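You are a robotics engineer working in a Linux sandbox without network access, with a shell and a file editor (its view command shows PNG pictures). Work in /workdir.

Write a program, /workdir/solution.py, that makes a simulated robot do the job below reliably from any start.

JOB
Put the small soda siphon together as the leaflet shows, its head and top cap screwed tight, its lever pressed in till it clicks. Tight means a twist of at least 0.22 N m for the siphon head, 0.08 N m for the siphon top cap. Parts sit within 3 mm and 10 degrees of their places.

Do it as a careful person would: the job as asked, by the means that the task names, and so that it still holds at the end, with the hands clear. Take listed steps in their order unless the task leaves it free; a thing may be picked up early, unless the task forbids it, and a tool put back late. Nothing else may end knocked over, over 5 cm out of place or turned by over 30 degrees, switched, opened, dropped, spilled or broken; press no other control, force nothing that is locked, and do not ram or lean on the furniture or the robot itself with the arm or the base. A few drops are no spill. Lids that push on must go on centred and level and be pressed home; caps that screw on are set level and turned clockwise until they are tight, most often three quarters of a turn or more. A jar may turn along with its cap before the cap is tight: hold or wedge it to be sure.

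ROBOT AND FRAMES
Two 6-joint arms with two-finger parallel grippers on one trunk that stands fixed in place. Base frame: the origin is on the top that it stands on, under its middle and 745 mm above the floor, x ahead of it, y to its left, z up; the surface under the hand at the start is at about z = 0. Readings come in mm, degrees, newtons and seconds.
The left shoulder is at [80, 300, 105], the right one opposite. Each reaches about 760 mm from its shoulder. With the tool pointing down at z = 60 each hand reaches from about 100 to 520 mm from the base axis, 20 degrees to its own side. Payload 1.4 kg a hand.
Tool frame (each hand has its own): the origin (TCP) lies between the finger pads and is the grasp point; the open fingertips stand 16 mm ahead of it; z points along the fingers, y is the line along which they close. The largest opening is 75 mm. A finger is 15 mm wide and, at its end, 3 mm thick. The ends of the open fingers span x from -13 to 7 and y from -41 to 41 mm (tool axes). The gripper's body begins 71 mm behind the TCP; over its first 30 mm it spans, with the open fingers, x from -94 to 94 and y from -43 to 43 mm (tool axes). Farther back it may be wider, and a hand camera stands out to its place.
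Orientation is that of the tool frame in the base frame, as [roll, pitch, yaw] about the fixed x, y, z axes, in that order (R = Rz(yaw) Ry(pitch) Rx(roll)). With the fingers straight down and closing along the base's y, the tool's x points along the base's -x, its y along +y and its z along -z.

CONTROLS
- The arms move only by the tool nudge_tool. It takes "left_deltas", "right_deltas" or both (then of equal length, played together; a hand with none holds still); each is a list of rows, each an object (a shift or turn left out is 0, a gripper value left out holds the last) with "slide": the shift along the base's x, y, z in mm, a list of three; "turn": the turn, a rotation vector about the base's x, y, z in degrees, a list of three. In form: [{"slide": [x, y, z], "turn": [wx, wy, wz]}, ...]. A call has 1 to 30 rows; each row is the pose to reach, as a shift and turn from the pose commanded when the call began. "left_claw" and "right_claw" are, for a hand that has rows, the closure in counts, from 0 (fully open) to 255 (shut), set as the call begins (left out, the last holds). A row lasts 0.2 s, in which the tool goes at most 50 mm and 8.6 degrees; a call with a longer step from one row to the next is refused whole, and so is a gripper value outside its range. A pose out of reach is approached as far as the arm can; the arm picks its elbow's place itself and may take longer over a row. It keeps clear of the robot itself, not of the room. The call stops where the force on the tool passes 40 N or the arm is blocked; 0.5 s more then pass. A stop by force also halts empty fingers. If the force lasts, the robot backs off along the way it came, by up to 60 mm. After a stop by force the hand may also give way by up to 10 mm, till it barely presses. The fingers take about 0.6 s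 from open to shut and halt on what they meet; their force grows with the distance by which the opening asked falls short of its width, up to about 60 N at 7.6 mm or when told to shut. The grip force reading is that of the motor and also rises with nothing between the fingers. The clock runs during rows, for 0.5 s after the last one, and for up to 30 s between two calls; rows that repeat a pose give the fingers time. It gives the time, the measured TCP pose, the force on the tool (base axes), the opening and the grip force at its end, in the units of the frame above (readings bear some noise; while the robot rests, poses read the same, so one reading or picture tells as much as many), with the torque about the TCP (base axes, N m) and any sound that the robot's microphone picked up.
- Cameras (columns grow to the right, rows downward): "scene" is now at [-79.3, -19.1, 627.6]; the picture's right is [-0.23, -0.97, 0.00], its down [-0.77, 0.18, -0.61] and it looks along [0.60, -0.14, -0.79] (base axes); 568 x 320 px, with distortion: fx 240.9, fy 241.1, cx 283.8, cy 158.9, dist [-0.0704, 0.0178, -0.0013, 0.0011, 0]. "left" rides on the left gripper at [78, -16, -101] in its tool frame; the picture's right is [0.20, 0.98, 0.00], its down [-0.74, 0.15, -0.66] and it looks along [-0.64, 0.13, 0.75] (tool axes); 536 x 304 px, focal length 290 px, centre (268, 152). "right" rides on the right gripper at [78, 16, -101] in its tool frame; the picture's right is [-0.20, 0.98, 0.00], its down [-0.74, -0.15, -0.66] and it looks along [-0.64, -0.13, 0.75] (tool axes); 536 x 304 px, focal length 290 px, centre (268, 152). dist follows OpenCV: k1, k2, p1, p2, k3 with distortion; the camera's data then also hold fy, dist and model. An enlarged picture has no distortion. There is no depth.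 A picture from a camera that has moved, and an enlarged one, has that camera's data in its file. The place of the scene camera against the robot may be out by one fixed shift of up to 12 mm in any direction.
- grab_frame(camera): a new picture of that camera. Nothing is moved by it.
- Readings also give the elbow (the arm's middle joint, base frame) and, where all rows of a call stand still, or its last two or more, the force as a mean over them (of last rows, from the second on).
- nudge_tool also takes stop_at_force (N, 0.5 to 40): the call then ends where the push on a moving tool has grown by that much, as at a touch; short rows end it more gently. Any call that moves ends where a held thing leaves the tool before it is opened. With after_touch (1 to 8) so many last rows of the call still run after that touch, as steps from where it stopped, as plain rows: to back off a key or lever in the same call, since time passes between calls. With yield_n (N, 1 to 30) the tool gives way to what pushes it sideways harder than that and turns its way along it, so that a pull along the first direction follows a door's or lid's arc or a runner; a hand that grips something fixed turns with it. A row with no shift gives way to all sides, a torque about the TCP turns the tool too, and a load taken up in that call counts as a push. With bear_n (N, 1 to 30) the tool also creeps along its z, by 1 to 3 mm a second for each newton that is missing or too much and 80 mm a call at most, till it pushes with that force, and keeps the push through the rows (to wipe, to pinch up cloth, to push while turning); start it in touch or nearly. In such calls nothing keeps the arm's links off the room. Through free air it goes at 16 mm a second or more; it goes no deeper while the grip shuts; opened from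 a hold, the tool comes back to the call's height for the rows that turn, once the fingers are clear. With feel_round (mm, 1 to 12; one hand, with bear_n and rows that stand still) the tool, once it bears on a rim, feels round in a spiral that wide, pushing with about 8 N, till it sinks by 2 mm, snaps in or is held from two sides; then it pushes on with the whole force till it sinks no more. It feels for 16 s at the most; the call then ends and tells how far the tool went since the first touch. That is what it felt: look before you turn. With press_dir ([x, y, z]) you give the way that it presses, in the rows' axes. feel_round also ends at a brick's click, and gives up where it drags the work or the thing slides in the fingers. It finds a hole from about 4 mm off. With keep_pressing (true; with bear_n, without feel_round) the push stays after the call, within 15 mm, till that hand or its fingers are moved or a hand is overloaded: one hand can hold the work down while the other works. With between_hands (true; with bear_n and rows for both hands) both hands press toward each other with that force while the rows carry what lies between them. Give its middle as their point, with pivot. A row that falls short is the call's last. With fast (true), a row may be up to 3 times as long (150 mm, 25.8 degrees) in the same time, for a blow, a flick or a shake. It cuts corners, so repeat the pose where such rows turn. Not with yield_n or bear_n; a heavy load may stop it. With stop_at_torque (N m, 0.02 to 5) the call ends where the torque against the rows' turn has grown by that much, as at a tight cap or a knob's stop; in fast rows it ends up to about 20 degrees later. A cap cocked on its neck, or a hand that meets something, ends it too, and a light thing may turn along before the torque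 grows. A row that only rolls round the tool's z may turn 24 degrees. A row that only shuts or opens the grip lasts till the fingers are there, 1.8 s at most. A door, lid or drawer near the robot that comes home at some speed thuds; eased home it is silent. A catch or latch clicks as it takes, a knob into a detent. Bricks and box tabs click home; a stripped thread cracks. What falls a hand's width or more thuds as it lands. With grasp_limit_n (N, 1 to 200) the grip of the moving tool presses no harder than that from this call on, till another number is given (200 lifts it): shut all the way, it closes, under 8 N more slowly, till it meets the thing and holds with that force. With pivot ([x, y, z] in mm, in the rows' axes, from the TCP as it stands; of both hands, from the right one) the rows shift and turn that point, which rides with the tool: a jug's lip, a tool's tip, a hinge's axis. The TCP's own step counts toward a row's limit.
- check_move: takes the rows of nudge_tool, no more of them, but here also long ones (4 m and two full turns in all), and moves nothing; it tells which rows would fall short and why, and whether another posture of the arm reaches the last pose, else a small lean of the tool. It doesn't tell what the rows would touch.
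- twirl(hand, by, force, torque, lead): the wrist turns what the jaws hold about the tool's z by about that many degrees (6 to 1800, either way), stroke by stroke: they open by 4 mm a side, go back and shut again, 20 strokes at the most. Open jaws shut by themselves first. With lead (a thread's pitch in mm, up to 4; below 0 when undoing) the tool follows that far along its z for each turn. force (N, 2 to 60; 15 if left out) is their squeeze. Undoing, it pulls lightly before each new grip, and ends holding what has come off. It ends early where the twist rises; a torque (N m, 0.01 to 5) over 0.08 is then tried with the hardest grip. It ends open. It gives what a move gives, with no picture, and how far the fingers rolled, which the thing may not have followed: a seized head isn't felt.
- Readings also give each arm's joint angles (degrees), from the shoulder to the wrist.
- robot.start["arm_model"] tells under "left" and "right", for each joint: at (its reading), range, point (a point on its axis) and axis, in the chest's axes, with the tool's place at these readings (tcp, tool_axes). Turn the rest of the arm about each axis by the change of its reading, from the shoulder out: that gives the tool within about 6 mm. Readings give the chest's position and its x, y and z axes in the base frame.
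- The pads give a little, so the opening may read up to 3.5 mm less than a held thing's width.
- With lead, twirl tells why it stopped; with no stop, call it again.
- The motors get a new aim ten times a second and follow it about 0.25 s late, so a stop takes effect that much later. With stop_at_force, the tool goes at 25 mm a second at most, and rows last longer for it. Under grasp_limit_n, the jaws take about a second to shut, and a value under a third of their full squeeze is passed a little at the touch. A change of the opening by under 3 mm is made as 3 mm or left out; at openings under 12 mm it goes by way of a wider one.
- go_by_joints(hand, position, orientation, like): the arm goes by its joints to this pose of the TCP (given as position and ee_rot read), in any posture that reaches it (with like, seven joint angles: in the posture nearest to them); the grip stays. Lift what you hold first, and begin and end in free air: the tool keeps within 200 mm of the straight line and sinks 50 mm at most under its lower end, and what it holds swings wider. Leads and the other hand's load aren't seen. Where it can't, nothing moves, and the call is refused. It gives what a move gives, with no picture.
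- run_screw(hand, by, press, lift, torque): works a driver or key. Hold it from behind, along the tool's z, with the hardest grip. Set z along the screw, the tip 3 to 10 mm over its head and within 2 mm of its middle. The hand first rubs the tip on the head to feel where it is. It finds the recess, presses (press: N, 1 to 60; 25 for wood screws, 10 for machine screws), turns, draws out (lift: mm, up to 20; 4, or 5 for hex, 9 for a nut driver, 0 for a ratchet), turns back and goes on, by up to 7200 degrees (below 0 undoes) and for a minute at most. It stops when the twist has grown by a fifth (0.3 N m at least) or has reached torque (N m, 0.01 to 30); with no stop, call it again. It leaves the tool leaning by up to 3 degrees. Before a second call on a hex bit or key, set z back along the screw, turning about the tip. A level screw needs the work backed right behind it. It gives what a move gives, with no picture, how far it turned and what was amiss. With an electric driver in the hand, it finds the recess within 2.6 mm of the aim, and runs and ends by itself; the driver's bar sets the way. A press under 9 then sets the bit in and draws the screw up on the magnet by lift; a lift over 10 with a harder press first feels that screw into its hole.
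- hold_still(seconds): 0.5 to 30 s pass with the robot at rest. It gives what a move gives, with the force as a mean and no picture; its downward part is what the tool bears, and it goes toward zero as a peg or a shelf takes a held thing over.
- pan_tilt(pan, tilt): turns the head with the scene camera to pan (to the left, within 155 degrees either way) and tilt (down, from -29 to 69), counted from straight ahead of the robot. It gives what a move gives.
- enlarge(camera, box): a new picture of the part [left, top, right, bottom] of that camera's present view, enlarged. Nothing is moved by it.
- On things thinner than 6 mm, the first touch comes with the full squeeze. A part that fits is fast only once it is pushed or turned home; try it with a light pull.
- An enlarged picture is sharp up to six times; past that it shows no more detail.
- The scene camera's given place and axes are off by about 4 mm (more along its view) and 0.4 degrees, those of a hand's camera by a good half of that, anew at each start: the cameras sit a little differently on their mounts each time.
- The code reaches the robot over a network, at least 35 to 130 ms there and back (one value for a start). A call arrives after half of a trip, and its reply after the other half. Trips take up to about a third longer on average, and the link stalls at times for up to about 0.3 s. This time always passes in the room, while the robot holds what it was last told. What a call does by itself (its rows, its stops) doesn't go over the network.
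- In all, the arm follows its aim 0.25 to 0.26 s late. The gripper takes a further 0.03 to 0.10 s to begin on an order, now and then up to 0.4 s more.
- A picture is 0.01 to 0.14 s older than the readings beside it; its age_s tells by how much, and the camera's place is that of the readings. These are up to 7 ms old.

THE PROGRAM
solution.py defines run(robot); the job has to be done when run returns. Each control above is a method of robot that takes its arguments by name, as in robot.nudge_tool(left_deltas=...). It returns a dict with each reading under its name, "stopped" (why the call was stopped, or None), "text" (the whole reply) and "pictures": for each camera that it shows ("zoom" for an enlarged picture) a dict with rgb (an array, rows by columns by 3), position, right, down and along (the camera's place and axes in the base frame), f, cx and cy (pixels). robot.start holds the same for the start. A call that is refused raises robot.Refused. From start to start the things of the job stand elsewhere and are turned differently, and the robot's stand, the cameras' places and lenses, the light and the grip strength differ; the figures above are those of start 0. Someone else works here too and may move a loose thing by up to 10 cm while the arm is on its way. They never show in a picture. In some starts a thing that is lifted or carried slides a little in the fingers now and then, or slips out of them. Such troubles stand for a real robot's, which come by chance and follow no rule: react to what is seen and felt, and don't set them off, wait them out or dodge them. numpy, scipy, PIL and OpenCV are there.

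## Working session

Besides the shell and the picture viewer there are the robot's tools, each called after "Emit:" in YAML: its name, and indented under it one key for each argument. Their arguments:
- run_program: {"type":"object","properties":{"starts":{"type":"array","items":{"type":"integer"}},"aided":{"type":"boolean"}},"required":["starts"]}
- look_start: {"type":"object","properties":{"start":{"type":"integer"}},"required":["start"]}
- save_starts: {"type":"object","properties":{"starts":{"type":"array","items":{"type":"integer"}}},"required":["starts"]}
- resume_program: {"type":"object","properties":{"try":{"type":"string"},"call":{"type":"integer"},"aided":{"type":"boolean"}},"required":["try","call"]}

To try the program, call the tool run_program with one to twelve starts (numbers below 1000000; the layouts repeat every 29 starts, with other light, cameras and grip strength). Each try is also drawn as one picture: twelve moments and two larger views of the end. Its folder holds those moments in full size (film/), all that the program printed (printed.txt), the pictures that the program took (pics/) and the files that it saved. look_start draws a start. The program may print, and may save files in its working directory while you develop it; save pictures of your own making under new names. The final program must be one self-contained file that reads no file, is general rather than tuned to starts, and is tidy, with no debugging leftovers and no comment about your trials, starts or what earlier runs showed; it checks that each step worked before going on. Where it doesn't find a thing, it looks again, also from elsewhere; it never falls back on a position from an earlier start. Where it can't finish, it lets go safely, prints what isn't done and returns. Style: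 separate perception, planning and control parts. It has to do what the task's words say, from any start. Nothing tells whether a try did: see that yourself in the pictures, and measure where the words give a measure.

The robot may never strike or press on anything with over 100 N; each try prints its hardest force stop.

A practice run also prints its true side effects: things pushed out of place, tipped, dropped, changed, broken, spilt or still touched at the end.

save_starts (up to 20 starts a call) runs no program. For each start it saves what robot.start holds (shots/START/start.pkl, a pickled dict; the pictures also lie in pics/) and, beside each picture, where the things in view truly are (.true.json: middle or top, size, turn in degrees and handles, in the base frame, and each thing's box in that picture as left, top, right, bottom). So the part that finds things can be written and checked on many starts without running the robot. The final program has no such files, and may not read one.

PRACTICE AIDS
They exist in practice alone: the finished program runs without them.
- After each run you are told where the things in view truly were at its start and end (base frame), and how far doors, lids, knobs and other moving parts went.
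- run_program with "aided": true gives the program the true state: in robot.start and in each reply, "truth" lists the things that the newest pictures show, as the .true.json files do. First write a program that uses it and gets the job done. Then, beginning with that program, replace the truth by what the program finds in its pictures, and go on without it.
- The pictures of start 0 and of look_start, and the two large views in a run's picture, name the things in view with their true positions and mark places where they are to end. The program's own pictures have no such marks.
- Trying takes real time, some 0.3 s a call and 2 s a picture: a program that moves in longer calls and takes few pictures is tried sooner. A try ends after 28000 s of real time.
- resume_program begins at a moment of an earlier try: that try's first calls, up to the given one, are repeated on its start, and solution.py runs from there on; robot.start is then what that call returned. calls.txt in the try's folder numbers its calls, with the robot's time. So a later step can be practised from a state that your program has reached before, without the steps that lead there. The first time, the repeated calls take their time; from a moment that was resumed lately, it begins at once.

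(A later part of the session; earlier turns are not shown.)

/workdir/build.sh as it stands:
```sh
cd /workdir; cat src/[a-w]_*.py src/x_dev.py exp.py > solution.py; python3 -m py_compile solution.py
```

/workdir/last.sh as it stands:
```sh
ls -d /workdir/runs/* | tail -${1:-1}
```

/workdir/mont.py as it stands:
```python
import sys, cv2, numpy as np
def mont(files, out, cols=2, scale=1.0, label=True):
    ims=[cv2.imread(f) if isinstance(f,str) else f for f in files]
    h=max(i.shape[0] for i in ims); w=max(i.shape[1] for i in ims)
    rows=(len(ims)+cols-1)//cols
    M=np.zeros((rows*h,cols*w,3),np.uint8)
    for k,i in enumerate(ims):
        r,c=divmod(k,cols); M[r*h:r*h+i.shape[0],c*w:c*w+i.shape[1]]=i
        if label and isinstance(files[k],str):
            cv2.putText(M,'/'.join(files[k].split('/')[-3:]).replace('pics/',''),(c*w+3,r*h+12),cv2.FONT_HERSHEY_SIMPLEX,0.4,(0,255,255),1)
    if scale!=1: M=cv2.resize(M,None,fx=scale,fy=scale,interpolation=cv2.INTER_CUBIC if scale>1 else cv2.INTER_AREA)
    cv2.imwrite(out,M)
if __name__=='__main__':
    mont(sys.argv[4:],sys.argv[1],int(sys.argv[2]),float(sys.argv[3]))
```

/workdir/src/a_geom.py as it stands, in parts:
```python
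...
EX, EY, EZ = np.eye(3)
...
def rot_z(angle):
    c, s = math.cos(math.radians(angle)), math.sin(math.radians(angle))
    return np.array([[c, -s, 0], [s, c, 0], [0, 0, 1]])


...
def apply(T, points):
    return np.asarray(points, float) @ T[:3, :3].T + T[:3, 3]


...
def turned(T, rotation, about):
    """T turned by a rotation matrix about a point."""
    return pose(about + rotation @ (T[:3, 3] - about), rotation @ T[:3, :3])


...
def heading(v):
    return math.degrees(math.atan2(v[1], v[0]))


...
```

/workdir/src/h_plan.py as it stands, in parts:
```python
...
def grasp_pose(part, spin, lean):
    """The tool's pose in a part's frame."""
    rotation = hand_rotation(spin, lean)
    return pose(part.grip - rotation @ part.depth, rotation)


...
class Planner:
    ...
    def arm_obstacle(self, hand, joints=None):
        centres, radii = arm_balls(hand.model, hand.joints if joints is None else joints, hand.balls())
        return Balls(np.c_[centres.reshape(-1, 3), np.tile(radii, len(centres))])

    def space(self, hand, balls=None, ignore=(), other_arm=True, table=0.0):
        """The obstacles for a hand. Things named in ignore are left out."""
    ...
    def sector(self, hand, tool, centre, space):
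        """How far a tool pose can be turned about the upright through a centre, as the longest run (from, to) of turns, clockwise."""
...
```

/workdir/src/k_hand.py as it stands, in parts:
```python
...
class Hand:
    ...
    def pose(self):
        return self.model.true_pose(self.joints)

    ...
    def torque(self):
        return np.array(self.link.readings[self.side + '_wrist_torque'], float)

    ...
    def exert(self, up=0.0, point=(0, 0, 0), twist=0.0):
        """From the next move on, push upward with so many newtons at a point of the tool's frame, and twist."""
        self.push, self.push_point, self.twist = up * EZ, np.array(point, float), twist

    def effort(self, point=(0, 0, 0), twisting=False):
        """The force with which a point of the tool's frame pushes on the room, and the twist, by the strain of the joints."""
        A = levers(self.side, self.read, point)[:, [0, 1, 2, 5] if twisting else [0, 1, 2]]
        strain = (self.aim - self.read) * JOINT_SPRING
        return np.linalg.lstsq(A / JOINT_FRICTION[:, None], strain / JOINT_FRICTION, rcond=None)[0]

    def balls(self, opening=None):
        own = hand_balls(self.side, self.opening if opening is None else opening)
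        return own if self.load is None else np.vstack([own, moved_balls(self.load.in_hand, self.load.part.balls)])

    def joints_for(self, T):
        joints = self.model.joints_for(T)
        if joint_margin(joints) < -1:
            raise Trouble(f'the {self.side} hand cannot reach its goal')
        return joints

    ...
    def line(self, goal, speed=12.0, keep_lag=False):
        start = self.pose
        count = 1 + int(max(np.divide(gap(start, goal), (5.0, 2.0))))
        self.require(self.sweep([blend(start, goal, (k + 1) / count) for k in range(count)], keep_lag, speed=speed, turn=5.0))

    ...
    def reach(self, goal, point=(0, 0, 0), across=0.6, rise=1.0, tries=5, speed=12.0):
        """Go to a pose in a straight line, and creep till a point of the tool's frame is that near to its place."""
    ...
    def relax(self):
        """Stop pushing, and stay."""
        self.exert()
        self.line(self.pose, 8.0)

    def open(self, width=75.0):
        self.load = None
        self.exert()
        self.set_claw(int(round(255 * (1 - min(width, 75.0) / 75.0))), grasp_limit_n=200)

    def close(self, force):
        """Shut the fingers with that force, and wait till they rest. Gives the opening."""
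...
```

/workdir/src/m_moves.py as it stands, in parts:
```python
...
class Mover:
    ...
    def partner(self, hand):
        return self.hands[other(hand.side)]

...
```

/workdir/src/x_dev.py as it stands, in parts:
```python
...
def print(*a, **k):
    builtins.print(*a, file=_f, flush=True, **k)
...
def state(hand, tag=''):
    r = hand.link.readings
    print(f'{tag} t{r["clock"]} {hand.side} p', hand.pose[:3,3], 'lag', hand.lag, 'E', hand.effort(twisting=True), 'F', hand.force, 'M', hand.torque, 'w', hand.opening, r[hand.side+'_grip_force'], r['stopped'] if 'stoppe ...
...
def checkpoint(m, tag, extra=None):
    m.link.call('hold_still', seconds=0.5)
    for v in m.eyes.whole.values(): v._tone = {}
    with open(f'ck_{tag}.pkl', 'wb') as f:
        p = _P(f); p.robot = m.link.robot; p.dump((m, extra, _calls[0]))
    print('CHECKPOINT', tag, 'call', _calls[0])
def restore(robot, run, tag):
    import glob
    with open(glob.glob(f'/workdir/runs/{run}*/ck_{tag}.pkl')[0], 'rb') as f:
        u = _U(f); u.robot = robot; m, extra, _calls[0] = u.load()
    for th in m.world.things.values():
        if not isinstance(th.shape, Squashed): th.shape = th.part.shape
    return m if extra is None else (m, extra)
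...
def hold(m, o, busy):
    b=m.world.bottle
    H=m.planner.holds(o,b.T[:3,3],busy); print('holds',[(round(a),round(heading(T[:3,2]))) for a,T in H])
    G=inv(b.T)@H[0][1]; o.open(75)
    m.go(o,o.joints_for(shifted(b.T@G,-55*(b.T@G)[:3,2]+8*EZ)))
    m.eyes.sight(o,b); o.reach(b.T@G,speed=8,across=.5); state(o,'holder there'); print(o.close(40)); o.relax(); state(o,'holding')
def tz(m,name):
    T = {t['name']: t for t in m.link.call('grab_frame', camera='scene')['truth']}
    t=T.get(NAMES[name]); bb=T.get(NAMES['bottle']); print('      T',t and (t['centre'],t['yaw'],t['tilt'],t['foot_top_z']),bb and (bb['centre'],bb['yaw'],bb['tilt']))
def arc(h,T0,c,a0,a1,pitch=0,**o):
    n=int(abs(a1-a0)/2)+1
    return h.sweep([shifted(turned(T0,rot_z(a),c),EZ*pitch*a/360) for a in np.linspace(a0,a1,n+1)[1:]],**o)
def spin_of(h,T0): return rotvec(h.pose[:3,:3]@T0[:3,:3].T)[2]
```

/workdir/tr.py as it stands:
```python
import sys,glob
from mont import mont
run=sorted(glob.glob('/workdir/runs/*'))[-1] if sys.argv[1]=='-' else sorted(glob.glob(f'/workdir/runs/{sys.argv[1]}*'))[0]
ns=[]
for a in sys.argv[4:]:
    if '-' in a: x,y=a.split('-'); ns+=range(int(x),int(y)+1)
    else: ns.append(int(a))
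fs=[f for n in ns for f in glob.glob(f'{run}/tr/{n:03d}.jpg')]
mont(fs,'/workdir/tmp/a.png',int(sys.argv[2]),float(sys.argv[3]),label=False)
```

```bash
cd /workdir && cat $(sh last.sh)/out.txt | cut -c1-170; python3 tr.py - 6 0.33 3 5 7-21 31-42
```

```text
  # 1 sight bottle 0.70 n176 [304.93 -21.7    0.24] axis [-0.51  0.36]
True
pick spring right 38 37.63552134213896 [ 31.37  -8.95 141.96  11.02   0.38   4.39]
  # 2 sight spring 0.55 n355 [ 325.71 -139.63   -1.23] axis [5.25 0.82]
  # 3 sight spring 0.51 n362 [ 326.29 -139.62   -1.56] axis [5.87 0.94]
at grasp t667.2 right p [ 323.19 -139.81   20.8 ] lag [-0.6  -1.29 -0.86] E [-0.58 -0.21  0.9  -0.11] F [-1.6 -1.3  0.3] M [ 0.03 -0.03  0.04] w 34.7 0.2 None {}
closed t670.4 right p [ 323.14 -139.45   21.29] lag [-0.6  -0.99 -0.36] E [-0.12 -0.2   0.33 -0.03] F [-1.8 -1.4  0. ] M [0.01 0.01 0.06] w 11.2 18.7 None {}
lifted t672.0 right p [ 322.47 -140.61   42.67] lag [-0.95 -0.77 -3.64] E [-0.93 -0.2   2.32 -0.01] F [ 0.6  0.7 -2.4] M [ 0.08 -0.03 -0.03] w 11.2 18.6 None {}
  # 4 inspect spring 0.47 n314 [ 327.38 -141.15   19.27] axis [8.83 0.9 ]
  # 5 inspect spring 0.52 n356 [300.89 -24.69 258.62] axis [-5.63 -6.04]
  # 6 sight bottle 0.69 n136 [305.21 -22.39  -0.23] axis [-0.46  0.77]
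6 (np.float64(41.67839998495727), array([-58.74, -27.45, 106.1 ,  41.28,  -8.3 ,  -9.95]))
  # 7 sight bottle 0.50 n173 [299.35 -11.05   0.24] axis [ 1.2  -2.11]
  # 8 siphon right 0.52 n364 [302.47 -20.51   0.55] axis [ 0.08 -0.07]
  # 9 siphon left 0.50 n273 [305.03 -21.91  -0.39] axis [-0.1   0.43]
  # 10 compare 0.50 n562 [303.33 -20.16 250.88] axis [-0.56  0.25]
  # 11 compare 0.50 n562 [303.33 -20.16 250.88] axis [-0.56  0.25]
   compare [ 0.22 -0.14 -0.36] [ 0.48  0.13 -0.47] [-0.35 -0.46  0.01] [0.5, 0.5]
  foot [  0.15  -0.46 250.88] bias [ 0.24  0.68 -0.36]
True
  # 12 siphon right 0.54 n373 [302.65 -20.1    0.72] axis [-0.06 -0.07]
  # 13 siphon left 0.51 n307 [303.85 -21.69  -0.1 ] axis [-0.11  0.42]
  # 14 compare 0.44 n542 [304.47 -20.43 245.52] axis [ 0.11 -0.57]
  # 15 compare 0.44 n542 [304.47 -20.43 245.52] axis [ 0.11 -0.57]
   compare [ 1.02  0.24 -0.47] [ 0.63 -0.1  -0.41] [0.34 0.08 0.01] [0.46, 0.41]
  foot [  1.29  -0.74 245.52] bias [ 1.62  1.48 -0.7 ]
True
z236 t695.6 right p [301.09 -21.36 257.37] lag [ 1.17  0.03 -1.24] E [-0.37  0.04  0.53  0.02] F [1.3 2.3 2.8] M [-0.04  0.   -0.03] w 11.2 18.5 None {}
   foot [ -0.11   0.07 235.56]
  # 16 z236
z231 t696.9 right p [301.42 -21.08 252.28] lag [ 1.51  0.27 -1.35] E [-0.33  0.09  0.63  0.01] F [2.8 1.9 2.8] M [-0.03 -0.01 -0.01] w 11.2 18.5 None {}
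   foot [  0.2    0.33 230.47]
  # 17 z231
z227 t697.9 right p [301.35 -21.36 248.9 ] lag [ 1.04  0.32 -0.75] E [-0.34  0.06  0.39  0.03] F [2.2 2.1 3.3] M [-0.04  0.   -0.02] w 11.2 18.8 None {}
   foot [  0.18   0.1  227.08]
  # 18 z227
      T ([301.0, -21.0, 235.0], 119.0, 2, [227.0, 243.0]) ([302.0, -20.0, 93.0], -116.0, 0)
  # 19 sight bottle 0.67 n298 [303.93 -22.14   0.42] axis [-0.21  0.42]
TRUTH {'name': 'valve spring', 'centre': [301.0, -20.0, 231.0], 'size': [13.0, 13.0, 15.0], 'yaw': 119.0, 'tilt': 0, 'foot_top_z': [223.0, 238.0]}
TRUTH {'name': 'small siphon bottle', 'centre': [302.0, -20.0, 93.0], 'size': [66.0, 66.0, 185.0], 'yaw': -116.0, 'tilt': 0, 'foot_top_z': [0.0, 185.0]}
CHECKPOINT p call 642
pick cap right 33 37.07158936290379 [  1.44  21.35 109.42  11.43   0.98   4.2 ]
  # 20 sight cap 0.58 n184 [ 518.39 -293.46    0.55] axis [-0.37  0.24]
  # 21 sight cap 0.69 n225 [ 517.32 -292.99    0.94] axis [-0.66  0.14]
at grasp t711.7 right p [ 511.76 -293.17   20.71] lag [-1.35  1.08  0.32] E [ 0.16 -0.06 -0.33  0.08] F [-3.3  0.3  1. ] M [-0.02  0.03 -0.04] w 56.3 0.1 None {}
closed t714.2 right p [ 513.46 -293.77   21.62] lag [0.35 0.48 1.22] E [ 0.05  0.05 -0.35 -0.01] F [-0.2  0.9 -0.9] M [-0.01  0.   -0.05] w 32.5 26.0 None {}
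lifted t715.8 right p [ 511.88 -293.76   41.25] lag [-1.62 -0.32 -5.36] E [-1.13 -0.15  1.88  0.  ] F [-0.4  0.5 -0.5] M [ 0.01 -0.03 -0.02] w 32.5 25.7 None {}
  # 22 inspect cap 0.69 n172 [ 515.94 -292.74   19.84] axis [0.82 0.1 ]
  # 23 inspect cap 0.75 n185 [304.96 -20.25 253.22] axis [-0.53 -0.39]
  # 24 sight bottle 0.67 n184 [304.23 -24.1    0.3 ] axis [-0.15  1.24]
9 (np.float64(30.58716889358336), array([-42.59, -27.04, 105.8 ,  41.54,  18.47,   6.1 ]))
  # 25 sight bottle 0.57 n229 [296.86 -12.58   1.  ] axis [ 1.17 -1.21]
  # 26 siphon right 0.50 n450 [302.09 -19.91   0.65] axis [ 0.2  -0.14]
  # 27 siphon left 0.49 n400 [301.78 -20.45  -0.37] axis [0.03 0.25]
  # 28 compare 0.69 n241 [303.27 -18.95 250.79] axis [ 0.04 -0.08]
  # 29 compare 0.69 n241 [303.27 -18.95 250.79] axis [ 0.04 -0.08]
   compare [ 0.23  0.14 -0.53] [-0.05 -0.25 -0.37] [-0.05  0.11  0.  ] [0.82, 0.54]
  foot [ -0.05   0.68 250.79] bias [ 0.13  0.49 -0.48]
True
  # 30 siphon right 0.50 n423 [301.59 -20.04   0.4 ] axis [ 0.17 -0.07]
  # 31 siphon left 0.50 n404 [302.87 -20.28   0.12] axis [0.02 0.25]
  # 32 compare 0.74 n257 [303.24 -20.63 247.24] axis [-0.06  0.14]
  # 33 compare 0.74 n257 [303.24 -20.63 247.24] axis [-0.06  0.14]
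   compare [ 0.1  -0.7   0.05] [-0.14 -0.98  0.21] [-0.34  0.14 -0.  ] [0.82, 0.62]
  foot [ -0.08  -1.   247.24] bias [ 0.74  0.32 -0.3 ]
True
CHECKPOINT q call 680
z240 t745.1 right p [300.6  -22.59 261.81] lag [ 1.08  0.16 -1.64] E [-0.17 -0.23  0.61  0.02] F [1.  1.5 2.2] M [-0.02  0.04 -0.01] w 32.5 25.8 None {}
   foot [  0.05  -0.24 241.16]
  # 34 z240
      T ([301.0, -20.0, 254.0], -23.0, 1, [240.0, 268.0]) ([302.0, -20.0, 93.0], -116.0, 0)
z236 t746.2 right p [300.85 -22.08 258.01] lag [ 0.9   1.   -1.44] E [-0.14 -0.24  0.66  0.02] F [2.3 0.8 2.4] M [-0.04  0.04 -0.01] w 32.5 25.9 None {}
   foot [  0.31   0.27 237.37]
  # 35 z236
      T ([301.0, -20.0, 251.0], -23.0, 1, [237.0, 265.0]) ([302.0, -20.0, 93.0], -116.0, 0)
z232 t747.3 right p [300.6  -21.91 253.91] lag [ 0.61  1.15 -1.54] E [-0.15 -0.28  0.69  0.03] F [0.8 2.8 1.7] M [-0.01  0.03  0.02] w 32.5 25.5 None {}
   foot [  0.05   0.44 233.27]
  # 36 z232
      T ([301.0, -20.0, 246.0], -23.0, 1, [232.0, 260.0]) ([302.0, -20.0, 93.0], -116.0, 0)
z229 t748.5 right p [300.93 -21.74 251.42] lag [ 1.73  0.6  -1.04] E [-0.3  -0.23  0.55  0.  ] F [-0.4  0.3  1. ] M [-0.04  0.01 -0.04] w 32.5 25.8 None {}
   foot [  0.45   0.65 230.79]
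  # 37 z229
      T ([302.0, -20.0, 244.0], -23.0, 0, [230.0, 258.0]) ([302.0, -20.0, 93.0], -116.0, 0)
z226 t749.5 right p [300.22 -22.13 249.83] lag [1.04 0.16 0.36] E [ 0.03  0.06  0.01 -0.  ] F [2.1 1.4 4.1] M [-0.1   0.11 -0.01] w 32.5 26.2 None {}
   foot [ -0.26   0.31 229.2 ]
  # 38 z226
      T ([301.0, -20.0, 242.0], -23.0, 0, [229.0, 256.0]) ([301.0, -20.0, 93.0], -116.0, 0)
z223 t750.7 right p [300.04 -22.46 249.73] lag [ 0.76 -0.09  3.26] E [ 0.31  0.45 -0.94 -0.  ] F [1.5 2.2 3.5] M [-0.12  0.2  -0.01] w 32.5 26.6 None {}
   foot [ -0.31   0.11 229.14]
  # 39 z223
      T ([301.0, -21.0, 242.0], -23.0, 0, [229.0, 256.0]) ([301.0, -21.0, 93.0], -116.0, 0)
CHECKPOINT r call 699
```

View /workdir/tmp/a.png

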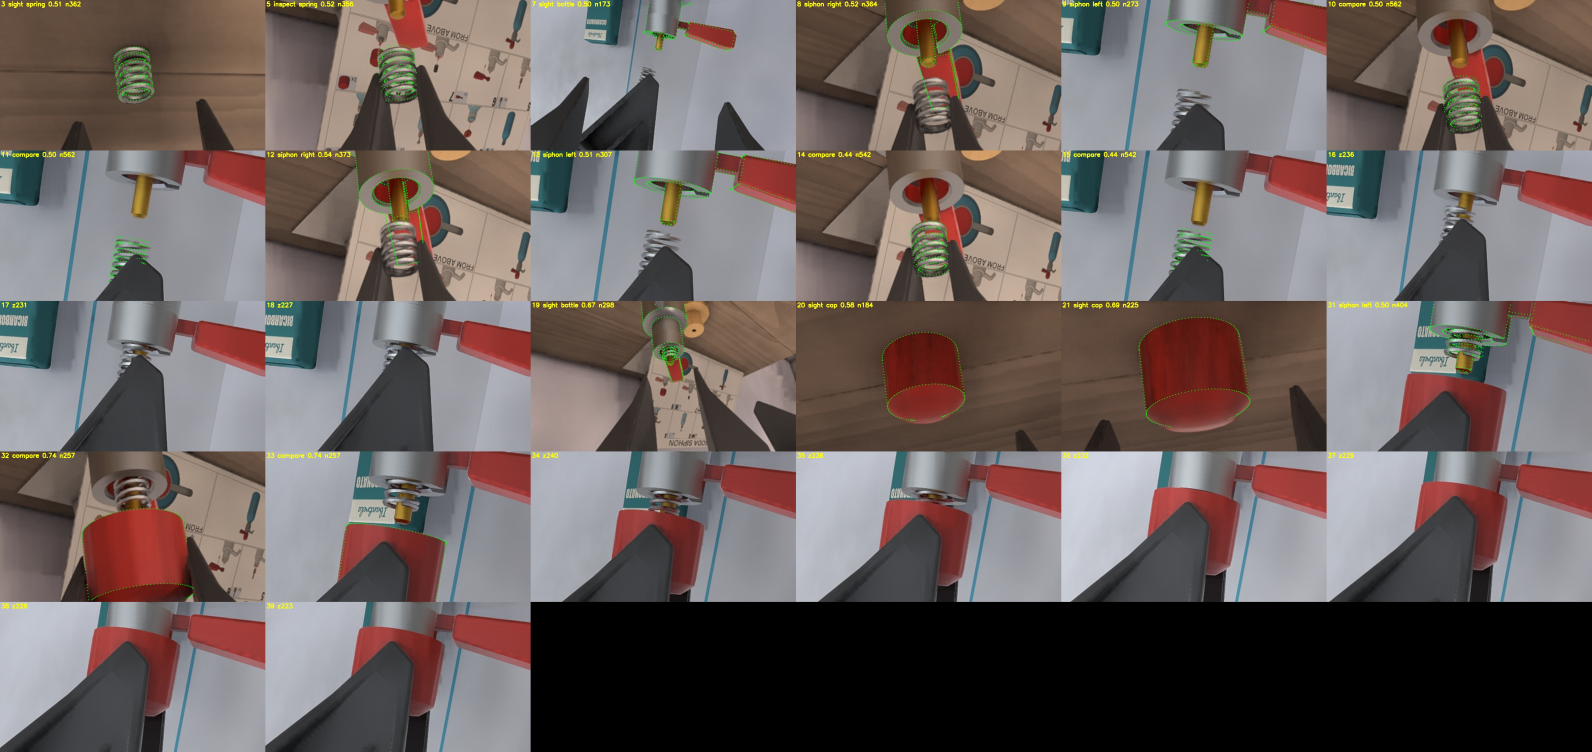

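```bash
cd /workdir && cat > exp.py <<'E'
def run(robot):
    m,M=restore(robot,'033','r'); w=m.world; b=w.bottle; h=M.hand; o=m.partner(h); part=M.part
    part.grip[2]=18
    def tool(yaw,z): return pose(b.T[:3,3]+EZ*z-M.bias*(1,1,0))@grasp_pose(part,yaw,45)
    sp=m.planner.space(h,h.balls(50),('bottle',),other_arm=False); c=b.T[:3,3]; y0=heading(h.pose[:3,2])
    hi,lo=m.planner.sector(h,h.pose,c,sp); print('sector',y0,hi,lo)
    busy=m.planner.arm_obstacle(h,np.array([h.joints_for(turned(h.pose,rot_z(a),c)) for a in range(hi,lo-1,-15)]))
    keep=b.T; hold(m,o,busy)
    checkpoint(m,'s',M)
    z=229; now=y0; done=0
    for k in range(12):
        T=h.pose; c=apply(T,part.depth); h.exert(-2,part.depth)
        span=int((now-(y0+lo+4))/11)*11
        for t in range(0,-span,-11):
            arc(h,T,c,t,t-11,pitch=2,turn=3); state(h,f'turn {t-11} {spin_of(h,T):.1f}')
            if spin_of(h,T)-(t-11)>2 or h.torque[2]>.25: tz(m,'cap')
        tz(m,'cap'); now+=spin_of(h,T); z+=spin_of(h,T)/360*2
        h.relax(); h.open(48); tz(m,'cap')
        h.line(tool(now,z)); arc(h,tool(now,z),b.T[:3,3],0,y0+hi-4-now,turn=7); now=y0+hi-4
        h.reach(tool(now,z)); print('close',h.close(30))
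        checkpoint(m,f't{k}',(M,y0,hi,lo,now,z))
E
sh build.sh
```

```text
(no output)
```

Emit:
resume_program:
  try: "033_start15"
  call: 699
  aided: true

```text
start 15: the program ran to its end; ended at 1081 s after 253 calls; force stops 0; side effects: ss bottle is still touched; ss cap is still touched; picture: runs/034_start15/film.png
truly, at the start (base frame, mm): small siphon bottle middle [478.0, -17.0, 93.0], turned -20.0 degrees; neck seal middle [219.0, 100.0, 6.0], turned -179.0 degrees; dip tube middle [407.0, 160.0, 100.0], turned -113.0 degrees; valve plunger middle [174.0, -135.0, 19.0], turned 61.0 degrees; siphon head middle [132.0, 83.0, 15.0], turned 166.0 degrees; siphon lever middle [349.0, -91.0, 7.0], turned 28.0 degrees; siphon top cap middle [517.0, -291.0, 14.0], turned -64.0 degrees; tube stand middle [407.0, 160.0, 25.0], turned -113.0 degrees; siphon leaflet middle [599.0, 345.0, 133.0], turned -90.0 degrees; bicarbonate box middle [655.0, -570.0, 85.0], turned -100.0 degrees
truly, at the end (base frame, mm): small siphon bottle middle [302.0, -21.0, 93.0], turned -116.0 degrees; valve plunger middle [302.0, -20.0, 224.0], turned -18.0 degrees; siphon head middle [289.0, -35.0, 202.0], turned 48.0 degrees; siphon lever middle [319.0, -1.0, 225.0], turned 50.0 degrees; siphon top cap middle [302.0, -21.0, 238.0], turned 53.0 degrees; tube stand middle [407.0, 160.0, 25.0], turned -113.0 degrees
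```

```bash
cd /workdir && cat $(sh last.sh)/out.txt | sed -E 's/ t[0-9.]+ right p \[[^]]* ([0-9.]+) *\]/ z\1/; s/lag \[[^]]*\] //; s/F \[[^]]*\] //; s/None \{\}//' | awk 'NR<8 || !/^turn/ || NR%3==0 || NR>70' | head -120
```

```text
sector 50.188393929010054 50 -50
holds [(35, -90), (34, -80), (33, -20), (31, -30), (28, -70), (26, -40), (26, -10), (25, -60), (24, -50), (14, 0)]
  # 1 sight bottle 0.64 n304 [300.81 -24.48  -0.61] axis [-0.03  1.  ]
holder there t764.0 left p [303.2  -11.15 114.11] E [-1.46  2.29  1.45  0.18] M [-0.01  0.01 -0.01] w 75.0 0.0 
65.8
holding t767.2 left p [302.67 -11.24 113.77] E [-0.14  0.27  0.16  0.04] M [ 0.   -0.04  0.05] w 65.8 32.4 
CHECKPOINT s call 712
turn -22 -21.2 z248.81 E [-0.55 -0.18 -1.89 -0.23] M [-0.22  0.04  0.08] w 32.5 32.4 
      T ([302.0, -20.0, 242.0], -68.0, 0, [228.0, 256.0]) ([302.0, -20.0, 93.0], -117.0, 0)
      T ([302.0, -20.0, 242.0], -68.0, 0, [228.0, 256.0]) ([302.0, -20.0, 93.0], -117.0, 0)
close 32.5
CHECKPOINT t0 call 730
turn -33 -32.5 z250.01 E [-0.01  0.02 -1.86 -0.13] M [ 0.09 -0.01  0.03] w 32.5 26.5 
turn -66 -65.5 z249.61 E [-0.53 -0.39 -1.72 -0.13] M [0.07 0.   0.11] w 32.5 26.6 
      T ([302.0, -20.0, 242.0], -155.0, 0, [228.0, 256.0]) ([302.0, -20.0, 93.0], -117.0, 0)
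      T ([302.0, -20.0, 242.0], -155.0, 0, [228.0, 256.0]) ([302.0, -20.0, 93.0], -117.0, 0)
close 32.5
CHECKPOINT t1 call 748
turn -33 -32.3 z249.3 E [ 0.08  0.14 -2.08 -0.18] M [ 0.08 -0.11  0.08] w 32.5 31.5 
turn -66 -65.3 z249.11 E [-0.75 -0.18 -1.92 -0.19] M [-0.01 -0.02  0.07] w 32.5 31.4 
      T ([302.0, -21.0, 241.0], 116.0, 0, [228.0, 255.0]) ([302.0, -21.0, 93.0], -117.0, 0)
      T ([302.0, -21.0, 241.0], 116.0, 0, [228.0, 255.0]) ([302.0, -20.0, 93.0], -117.0, 0)
close 32.8
CHECKPOINT t2 call 770
turn -33 -32.8 z250.09 E [ 0.01  0.04 -2.01 -0.09] M [-0.08  0.03  0.06] w 32.5 31.2 
turn -66 -66.0 z250.09 E [-0.38 -0.47 -1.91 -0.05] M [0.18 0.05 0.06] w 32.8 31.6 
      T ([302.0, -20.0, 241.0], 27.0, 0, [227.0, 255.0]) ([302.0, -20.0, 93.0], -117.0, 0)
      T ([302.0, -20.0, 241.0], 29.0, 0, [227.0, 255.0]) ([302.0, -20.0, 93.0], -117.0, 0)
close 32.8
CHECKPOINT t3 call 788
turn -33 -32.2 z248.43 E [ 0.15  0.55 -2.16 -0.24] M [ 0.06 -0.06  0.06] w 32.8 26.4 
turn -66 -65.7 z248.32 E [-0.37 -0.22 -2.1  -0.08] M [-0.06  0.02  0.1 ] w 32.8 25.7 
      T ([302.0, -21.0, 241.0], -58.0, 0, [227.0, 255.0]) ([302.0, -20.0, 93.0], -117.0, 0)
      T ([302.0, -20.0, 241.0], -58.0, 0, [227.0, 255.0]) ([302.0, -20.0, 93.0], -117.0, 0)
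close 33.0
CHECKPOINT t4 call 809
turn -33 -32.9 z248.42 E [-0.15 -0.05 -2.01 -0.05] M [0.03 0.   0.02] w 32.8 32.5 
turn -66 -65.4 z248.32 E [-0.54 -0.21 -1.94 -0.18] M [-0.04  0.    0.06] w 32.8 32.2 
turn -88 -87.3 z248.36 E [-0.8  -0.3  -1.73 -0.24] M [-0.04 -0.11  0.11] w 32.8 31.4 
      T ([302.0, -21.0, 240.0], -145.0, 0, [227.0, 254.0]) ([302.0, -21.0, 93.0], -117.0, 0)
      T ([302.0, -20.0, 240.0], -145.0, 0, [227.0, 254.0]) ([302.0, -21.0, 93.0], -117.0, 0)
close 33.0
CHECKPOINT t5 call 830
turn -11 -10.4 z246.83 E [ 0.11  0.48 -2.13 -0.22] M [ 0.13 -0.11  0.1 ] w 33.0 25.9 
turn -22 -21.4 z246.92 E [ 0.12  0.19 -2.1  -0.17] M [-0.31 -0.01  0.14] w 33.0 26.7 
turn -33 -32.5 z246.71 E [-0.05  0.11 -1.88 -0.15] M [-0.07  0.03  0.04] w 33.0 26.3 
turn -44 -43.5 z246.7 E [-0.18 -0.06 -1.84 -0.15] M [ 0.1  -0.07  0.08] w 33.0 26.3 
turn -55 -54.4 z246.4 E [-0.52 -0.3  -1.77 -0.17] M [-0.1   0.06  0.07] w 33.0 26.3 
turn -66 -65.6 z246.72 E [-0.38 -0.18 -1.67 -0.15] M [ 0.22 -0.26  0.15] w 33.0 26.8 
turn -77 -76.7 z246.64 E [-0.42 -0.05 -1.89 -0.1 ] M [ 0.07 -0.03  0.1 ] w 33.0 26.3 
turn -88 -87.5 z246.56 E [-0.75 -0.21 -1.52 -0.2 ] M [-0.02 -0.19  0.05] w 33.0 26.5 
      T ([302.0, -21.0, 240.0], 128.0, 0, [226.0, 254.0]) ([302.0, -21.0, 93.0], -117.0, 0)
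      T ([302.0, -21.0, 240.0], 128.0, 0, [226.0, 254.0]) ([302.0, -21.0, 93.0], -117.0, 0)
close 33.0
CHECKPOINT t6 call 850
turn -11 -10.9 z248.23 E [ 0.08 -0.01 -2.1  -0.07] M [-0.18  0.02  0.05] w 33.0 26.2 
turn -22 -21.2 z248.13 E [ 0.2   0.68 -2.18 -0.25] M [ 0.05 -0.16  0.02] w 33.0 27.0 
turn -33 -32.9 z247.91 E [-0.2  -0.06 -1.82 -0.05] M [-0.05  0.07  0.1 ] w 33.0 26.5 
turn -44 -43.3 z248. E [-0.12  0.2  -1.93 -0.19] M [-0.02  0.04  0.06] w 33.0 26.3 
turn -55 -54.2 z247.81 E [-0.53 -0.25 -1.81 -0.24] M [-0.03 -0.15  0.1 ] w 33.0 26.5 
turn -66 -65.7 z247.92 E [-0.54 -0.27 -1.84 -0.13] M [ 0.04 -0.08  0.06] w 33.0 26.7 
turn -77 -76.8 z247.94 E [-0.57 -0.22 -1.83 -0.11] M [ 0.08 -0.03  0.06] w 33.0 26.3 
turn -88 -88.1 z247.97 E [-0.76 -0.21 -1.53 -0.09] M [ 0.1  -0.1   0.09] w 33.0 26.5 
      T ([302.0, -20.0, 240.0], 40.0, 0, [226.0, 253.0]) ([302.0, -21.0, 93.0], -117.0, 0)
      T ([302.0, -20.0, 240.0], 40.0, 0, [226.0, 253.0]) ([302.0, -21.0, 93.0], -117.0, 0)
close 33.0
CHECKPOINT t7 call 871
turn -11 -10.0 z247.34 E [ 0.15  0.84 -2.2  -0.31] M [ 0.19 -0.15  0.12] w 33.0 26.0 
turn -22 -21.4 z247.34 E [ 0.02  0.48 -2.07 -0.19] M [ 0.11 -0.15  0.07] w 32.8 32.2 
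turn -33 -32.5 z247.12 E [-0.1  -0.03 -2.08 -0.14] M [-0.26  0.06  0.11] w 32.8 31.8 
turn -44 -43.4 z247.11 E [-0.17 -0.01 -1.97 -0.16] M [-0.05  0.02  0.01] w 32.8 32.0 
turn -55 -54.8 z247.2 E [-0.24 -0.13 -1.99 -0.07] M [-0.1   0.05  0.1 ] w 32.8 32.3 
turn -66 -65.2 z247.02 E [-0.84 -0.42 -1.85 -0.23] M [-0.14  0.13  0.05] w 32.8 32.5 
turn -77 -76.4 z246.93 E [-0.77 -0.39 -1.86 -0.19] M [0.03 0.08 0.06] w 32.8 31.9 
turn -88 -87.5 z246.95 E [-0.79 -0.44 -1.65 -0.21] M [ 0.01 -0.1   0.04] w 32.8 32.5 
      T ([302.0, -21.0, 239.0], -47.0, 0, [225.0, 253.0]) ([302.0, -21.0, 93.0], -117.0, 0)
      T ([302.0, -21.0, 239.0], -47.0, 0, [225.0, 253.0]) ([302.0, -21.0, 93.0], -117.0, 0)
close 32.8
CHECKPOINT t8 call 890
turn -11 -10.3 z247.13 E [ 0.04  0.27 -2.34 -0.21] M [-0.1  -0.09  0.12] w 32.8 31.9 
turn -22 -21.4 z247.13 E [ 0.02  0.34 -2.13 -0.2 ] M [ 0.06 -0.02  0.05] w 32.8 31.9 
turn -33 -32.7 z247.22 E [-0.1   0.18 -2.01 -0.13] M [-0.05 -0.06  0.08] w 32.8 31.5 
turn -44 -43.6 z246.81 E [-0.4   0.11 -1.8  -0.14] M [ 0.01 -0.05  0.06] w 32.8 31.5 
turn -55 -54.6 z246.91 E [-0.46 -0.06 -1.82 -0.15] M [-0.09 -0.09  0.01] w 32.8 31.5 
turn -66 -65.5 z246.93 E [-0.68 -0.14 -1.72 -0.18] M [-0.06  0.04  0.14] w 32.8 31.9 
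turn -77 -76.6 z247.15 E [-0.71 -0.12 -1.7  -0.19] M [-0.08  0.06  0.11] w 32.8 31.3 
turn -88 -87.8 z246.78 E [-1.04 -0.17 -1.33 -0.2 ] M [ 0.01 -0.18  0.04] w 32.8 31.1 
      T ([302.0, -21.0, 239.0], -134.0, 0, [225.0, 253.0]) ([302.0, -21.0, 93.0], -117.0, 0)
      T ([303.0, -21.0, 239.0], -135.0, 0, [225.0, 253.0]) ([302.0, -21.0, 93.0], -117.0, 0)
close 32.8
CHECKPOINT t9 call 911
turn -11 -10.4 z245.36 E [-0.01  0.38 -2.14 -0.22] M [-0.13  0.05  0.05] w 32.8 25.3 
turn -22 -21.6 z245.36 E [-0.14  0.31 -2.08 -0.18] M [-0.02 -0.04  0.03] w 32.8 25.1 
turn -33 -32.3 z245.45 E [-0.28  0.32 -1.95 -0.21] M [ 0.07 -0.22  0.03] w 32.8 32.0 
turn -44 -43.2 z245.54 E [-0.53  0.23 -1.86 -0.23] M [-0.26 -0.13  0.14] w 32.8 32.6 
turn -55 -54.5 z245.34 E [-0.71  0.14 -1.86 -0.16] M [ 0.   -0.25  0.09] w 32.8 31.8 
turn -66 -65.3 z245.16 E [-0.99  0.01 -1.86 -0.22] M [-0.14 -0.16  0.13] w 32.8 32.1 
turn -77 -76.5 z245.19 E [-0.94  0.19 -1.81 -0.21] M [-0.08 -0.28  0.06] w 32.8 31.7 
turn -88 -87.1 z245.21 E [-1.58  0.01 -1.89 -0.36] M [-0.2  -0.07  0.04] w 32.8 32.2 
      T ([302.0, -21.0, 239.0], 140.0, 0, [225.0, 252.0]) ([302.0, -21.0, 93.0], -116.0, 0)
      T ([303.0, -21.0, 239.0], 140.0, 0, [225.0, 252.0]) ([302.0, -21.0, 93.0], -116.0, 0)
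close 32.5
CHECKPOINT t10 call 931
turn -11 -10.4 z244.94 E [ 0.17  0.51 -2.18 -0.21] M [ 0.02 -0.05  0.08] w 32.5 26.3 
turn -22 -21.5 z244.74 E [-0.07 -0.03 -1.99 -0.14] M [ 0.13 -0.13  0.11] w 32.5 25.8 
turn -33 -32.6 z244.82 E [-0.14 -0.03 -1.96 -0.14] M [ 0.02 -0.01  0.04] w 32.5 26.4 
turn -44 -43.4 z244.92 E [-0.25  0.12 -1.89 -0.18] M [ 0.   -0.23  0.07] w 32.5 25.6 
turn -55 -54.5 z244.92 E [-0.52  0.05 -1.82 -0.16] M [ 0.03 -0.07  0.06] w 32.5 25.9 
turn -66 -65.2 z244.35 E [-0.89 -0.13 -1.52 -0.26] M [-0.04 -0.26  0.03] w 32.5 25.4 
turn -77 -76.4 z244.46 E [-1.   -0.14 -1.69 -0.23] M [ 0.11 -0.23  0.12] w 32.5 26.0 
turn -88 -87.7 z244.49 E [-0.69  0.02 -1.5  -0.16] M [ 0.04 -0.14  0.08] w 32.5 25.7 
      T ([302.0, -21.0, 238.0], 53.0, 0, [224.0, 252.0]) ([302.0, -21.0, 93.0], -116.0, 0)
      T ([302.0, -21.0, 238.0], 53.0, 0, [224.0, 252.0]) ([302.0, -21.0, 93.0], -116.0, 0)
close 32.5
CHECKPOINT t11 call 952
```

```bash
cd /workdir && cat > exp.py <<'E'
def run(robot):
    m,(M,y0,hi,lo,now,z)=restore(robot,'034','t11'); w=m.world; b=w.bottle; h=M.hand; o=m.partner(h); part=M.part; z=224
    part.grip[2]=18
    def tool(yaw,z): return pose(b.T[:3,3]+EZ*z-M.bias*(1,1,0))@grasp_pose(part,yaw,45)
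    for k,F in enumerate((10,10,10,15,20,30,45,60)):
        h.open(48); h.reach(tool(now,z)); print('close',F,h.close(F))
        T=h.pose; c=apply(T,part.depth); h.exert(-1.5,part.depth); L=[]
        for t in range(0,-88,-11):
            arc(h,T,c,t,t-11,pitch=1.5,turn=3); L.append((spin_of(h,T)-t+11,h.effort(twisting=True)[3],h.torque[2],h.link.readings[h.side+'_grip_force'],o.torque[2]))
        print(np.array(L).T); tz(m,'cap'); now+=spin_of(h,T)
        h.relax(); h.open(48); tz(m,'cap')
        h.line(tool(now,z)); arc(h,tool(now,z),b.T[:3,3],0,y0+hi-4-now,turn=7); now=y0+hi-4
        checkpoint(m,f'u{k}',(M,y0,hi,lo,now,z))
E
sh build.sh
```

```text
(no output)
```

Emit:
resume_program:
  try: "034_start15"
  call: 952
  aided: true

```text
start 15: the program ran to its end; ended at 1301 s after 167 calls; force stops 0; side effects: ss bottle is still touched; ss cap is still touched; picture: runs/035_start15/film.png
truly, at the start (base frame, mm): small siphon bottle middle [478.0, -17.0, 93.0], turned -20.0 degrees; neck seal middle [219.0, 100.0, 6.0], turned -179.0 degrees; dip tube middle [407.0, 160.0, 100.0], turned -113.0 degrees; valve plunger middle [174.0, -135.0, 19.0], turned 61.0 degrees; siphon head middle [132.0, 83.0, 15.0], turned 166.0 degrees; siphon lever middle [349.0, -91.0, 7.0], turned 28.0 degrees; siphon top cap middle [517.0, -291.0, 14.0], turned -64.0 degrees; tube stand middle [407.0, 160.0, 25.0], turned -113.0 degrees; siphon leaflet middle [599.0, 345.0, 133.0], turned -90.0 degrees; bicarbonate box middle [655.0, -570.0, 85.0], turned -100.0 degrees
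truly, at the end (base frame, mm): small siphon bottle middle [287.0, -20.0, 93.0], turned -140.0 degrees; siphon head middle [271.0, -25.0, 203.0], turned 14.0 degrees; siphon lever middle [316.0, -13.0, 225.0], turned 16.0 degrees; siphon top cap middle [291.0, -21.0, 239.0], turned -56.0 degrees; tube stand middle [407.0, 160.0, 25.0], turned -113.0 degrees
```

```bash
cd /workdir && cat $(sh last.sh)/out.txt
```

```text
close 10 32.8
[[ 0.45  0.65  0.35  0.47  0.84  0.69  0.96  1.25]
 [-0.18 -0.19 -0.1  -0.15 -0.26 -0.22 -0.31 -0.37]
 [ 0.1   0.08  0.12  0.04  0.08  0.21  0.16  0.34]
 [ 7.2   7.2   6.8   7.    7.3   6.6   7.4  10.4 ]
 [-0.05 -0.02  0.04 -0.01 -0.06 -0.05 -0.1  -0.15]]
      T ([301.0, -21.0, 238.0], -23.0, 0, [224.0, 252.0]) ([302.0, -21.0, 93.0], -117.0, 0)
      T ([301.0, -21.0, 238.0], -23.0, 0, [224.0, 252.0]) ([302.0, -21.0, 93.0], -117.0, 0)
CHECKPOINT u0 call 972
close 10 33.6
[[ 1.22  1.79  1.77  0.95  2.29  1.85  1.22  1.5 ]
 [-0.3  -0.46 -0.39 -0.22 -0.51 -0.46 -0.36 -0.43]
 [ 0.11  0.39  0.32  0.2   0.37  0.3   0.28  0.36]
 [ 9.1  10.2  11.9   9.   11.5  11.8   8.2  11.3 ]
 [-0.07 -0.26 -0.18 -0.07 -0.15 -0.14 -0.1  -0.25]]
      T ([301.0, -21.0, 238.0], -23.0, 0, [224.0, 252.0]) ([301.0, -21.0, 93.0], -117.0, 0)
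      T ([301.0, -21.0, 238.0], -23.0, 0, [224.0, 252.0]) ([301.0, -21.0, 93.0], -117.0, 0)
CHECKPOINT u1 call 991
close 10 33.3
[[ 0.75  1.57  1.72  0.67  1.3   1.35  0.97  1.16]
 [-0.25 -0.44 -0.43 -0.17 -0.33 -0.35 -0.29 -0.33]
 [ 0.18  0.29  0.21  0.16  0.24  0.2   0.1   0.28]
 [ 8.6   9.8  10.2   6.8   9.4   9.9   7.1  10.6 ]
 [-0.09 -0.17 -0.16 -0.11 -0.22 -0.18 -0.13 -0.18]]
      T ([301.0, -21.0, 238.0], -23.0, 0, [224.0, 252.0]) ([301.0, -21.0, 93.0], -117.0, 0)
      T ([301.0, -21.0, 238.0], -23.0, 0, [224.0, 252.0]) ([301.0, -21.0, 93.0], -117.0, 0)
CHECKPOINT u2 call 1014
close 15 33.3
[[ 1.36  1.99  1.94  1.21  1.89  1.88  1.14  1.85]
 [-0.35 -0.49 -0.45 -0.28 -0.45 -0.43 -0.36 -0.53]
 [ 0.18  0.28  0.28  0.29  0.33  0.38  0.18  0.29]
 [11.9  11.4  14.4  10.   12.3  12.8  10.1  13.3 ]
 [-0.14 -0.24 -0.25 -0.19 -0.24 -0.21 -0.09 -0.21]]
      T ([300.0, -20.0, 238.0], -24.0, 0, [224.0, 252.0]) ([301.0, -21.0, 93.0], -117.0, 0)
      T ([301.0, -20.0, 238.0], -24.0, 0, [224.0, 252.0]) ([301.0, -21.0, 93.0], -117.0, 0)
CHECKPOINT u3 call 1033
close 20 33.3
[[ 1.05  2.17  2.36  1.67  2.37  1.78  0.89  1.59]
 [-0.21 -0.49 -0.55 -0.38 -0.53 -0.41 -0.31 -0.48]
 [ 0.14  0.36  0.45  0.18  0.36  0.38  0.23  0.37]
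 [16.7  16.7  18.2  16.7  17.2  19.1  16.2  19.  ]
 [-0.16 -0.28 -0.29 -0.2  -0.28 -0.27 -0.19 -0.27]]
      T ([298.0, -21.0, 238.0], -25.0, 1, [224.0, 252.0]) ([299.0, -21.0, 93.0], -118.0, 1)
      T ([300.0, -21.0, 238.0], -25.0, 0, [224.0, 252.0]) ([300.0, -21.0, 93.0], -117.0, 0)
CHECKPOINT u4 call 1056
close 30 33.0
[[ 2.1   3.44  3.38  2.68  3.76  3.12  1.25  1.  ]
 [-0.5  -0.72 -0.67 -0.55 -0.81 -0.67 -0.41 -0.5 ]
 [ 0.42  0.77  0.66  0.41  0.68  0.66  0.26  0.24]
 [31.9  29.6  33.1  31.8  29.1  32.   27.9  31.9 ]
 [-0.2  -0.57 -0.47 -0.42 -0.45 -0.48 -0.26 -0.28]]
      T ([292.0, -22.0, 238.0], -30.0, 1, [224.0, 252.0]) ([294.0, -21.0, 93.0], -119.0, 1)
      T ([295.0, -22.0, 238.0], -29.0, 0, [224.0, 252.0]) ([295.0, -21.0, 93.0], -119.0, 0)
CHECKPOINT u5 call 1075
close 45 32.8
[[ 3.49  2.38  5.52  3.79  3.08  4.82  2.4   1.71]
 [-0.92 -0.47 -1.17 -0.76 -0.67 -1.04 -0.61 -0.62]
 [ 0.74  0.49  0.92  0.65  0.55  0.88  0.41  0.44]
 [43.2  40.2  40.7  44.1  38.9  40.9  41.8  36.8 ]
 [-0.63 -0.38 -0.66 -0.58 -0.44 -0.63 -0.46 -0.35]]
      T ([289.0, -22.0, 238.0], -34.0, 1, [224.0, 252.0]) ([291.0, -22.0, 93.0], -120.0, 1)
      T ([292.0, -22.0, 238.0], -33.0, 0, [224.0, 252.0]) ([292.0, -22.0, 93.0], -120.0, 0)
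CHECKPOINT u6 call 1096
close 60 32.5
[[ 5.01  4.75  4.78  6.49  6.41  6.19  2.94  3.25]
 [-1.32 -1.02 -0.94 -1.21 -1.2  -1.17 -0.63 -0.89]
 [ 0.89  0.74  0.92  1.06  1.02  0.98  0.43  0.68]
 [53.9  54.2  54.1  53.6  53.8  53.9  54.   54.9 ]
 [-0.82 -0.65 -0.62 -0.88 -0.61 -0.83 -0.52 -0.57]]
      T ([284.0, -20.0, 238.0], -58.0, 0, [224.0, 252.0]) ([283.0, -19.0, 93.0], -142.0, 0)
      T ([287.0, -20.0, 238.0], -57.0, 1, [224.0, 252.0]) ([285.0, -19.0, 93.0], -141.0, 1)
CHECKPOINT u7 call 1119
```

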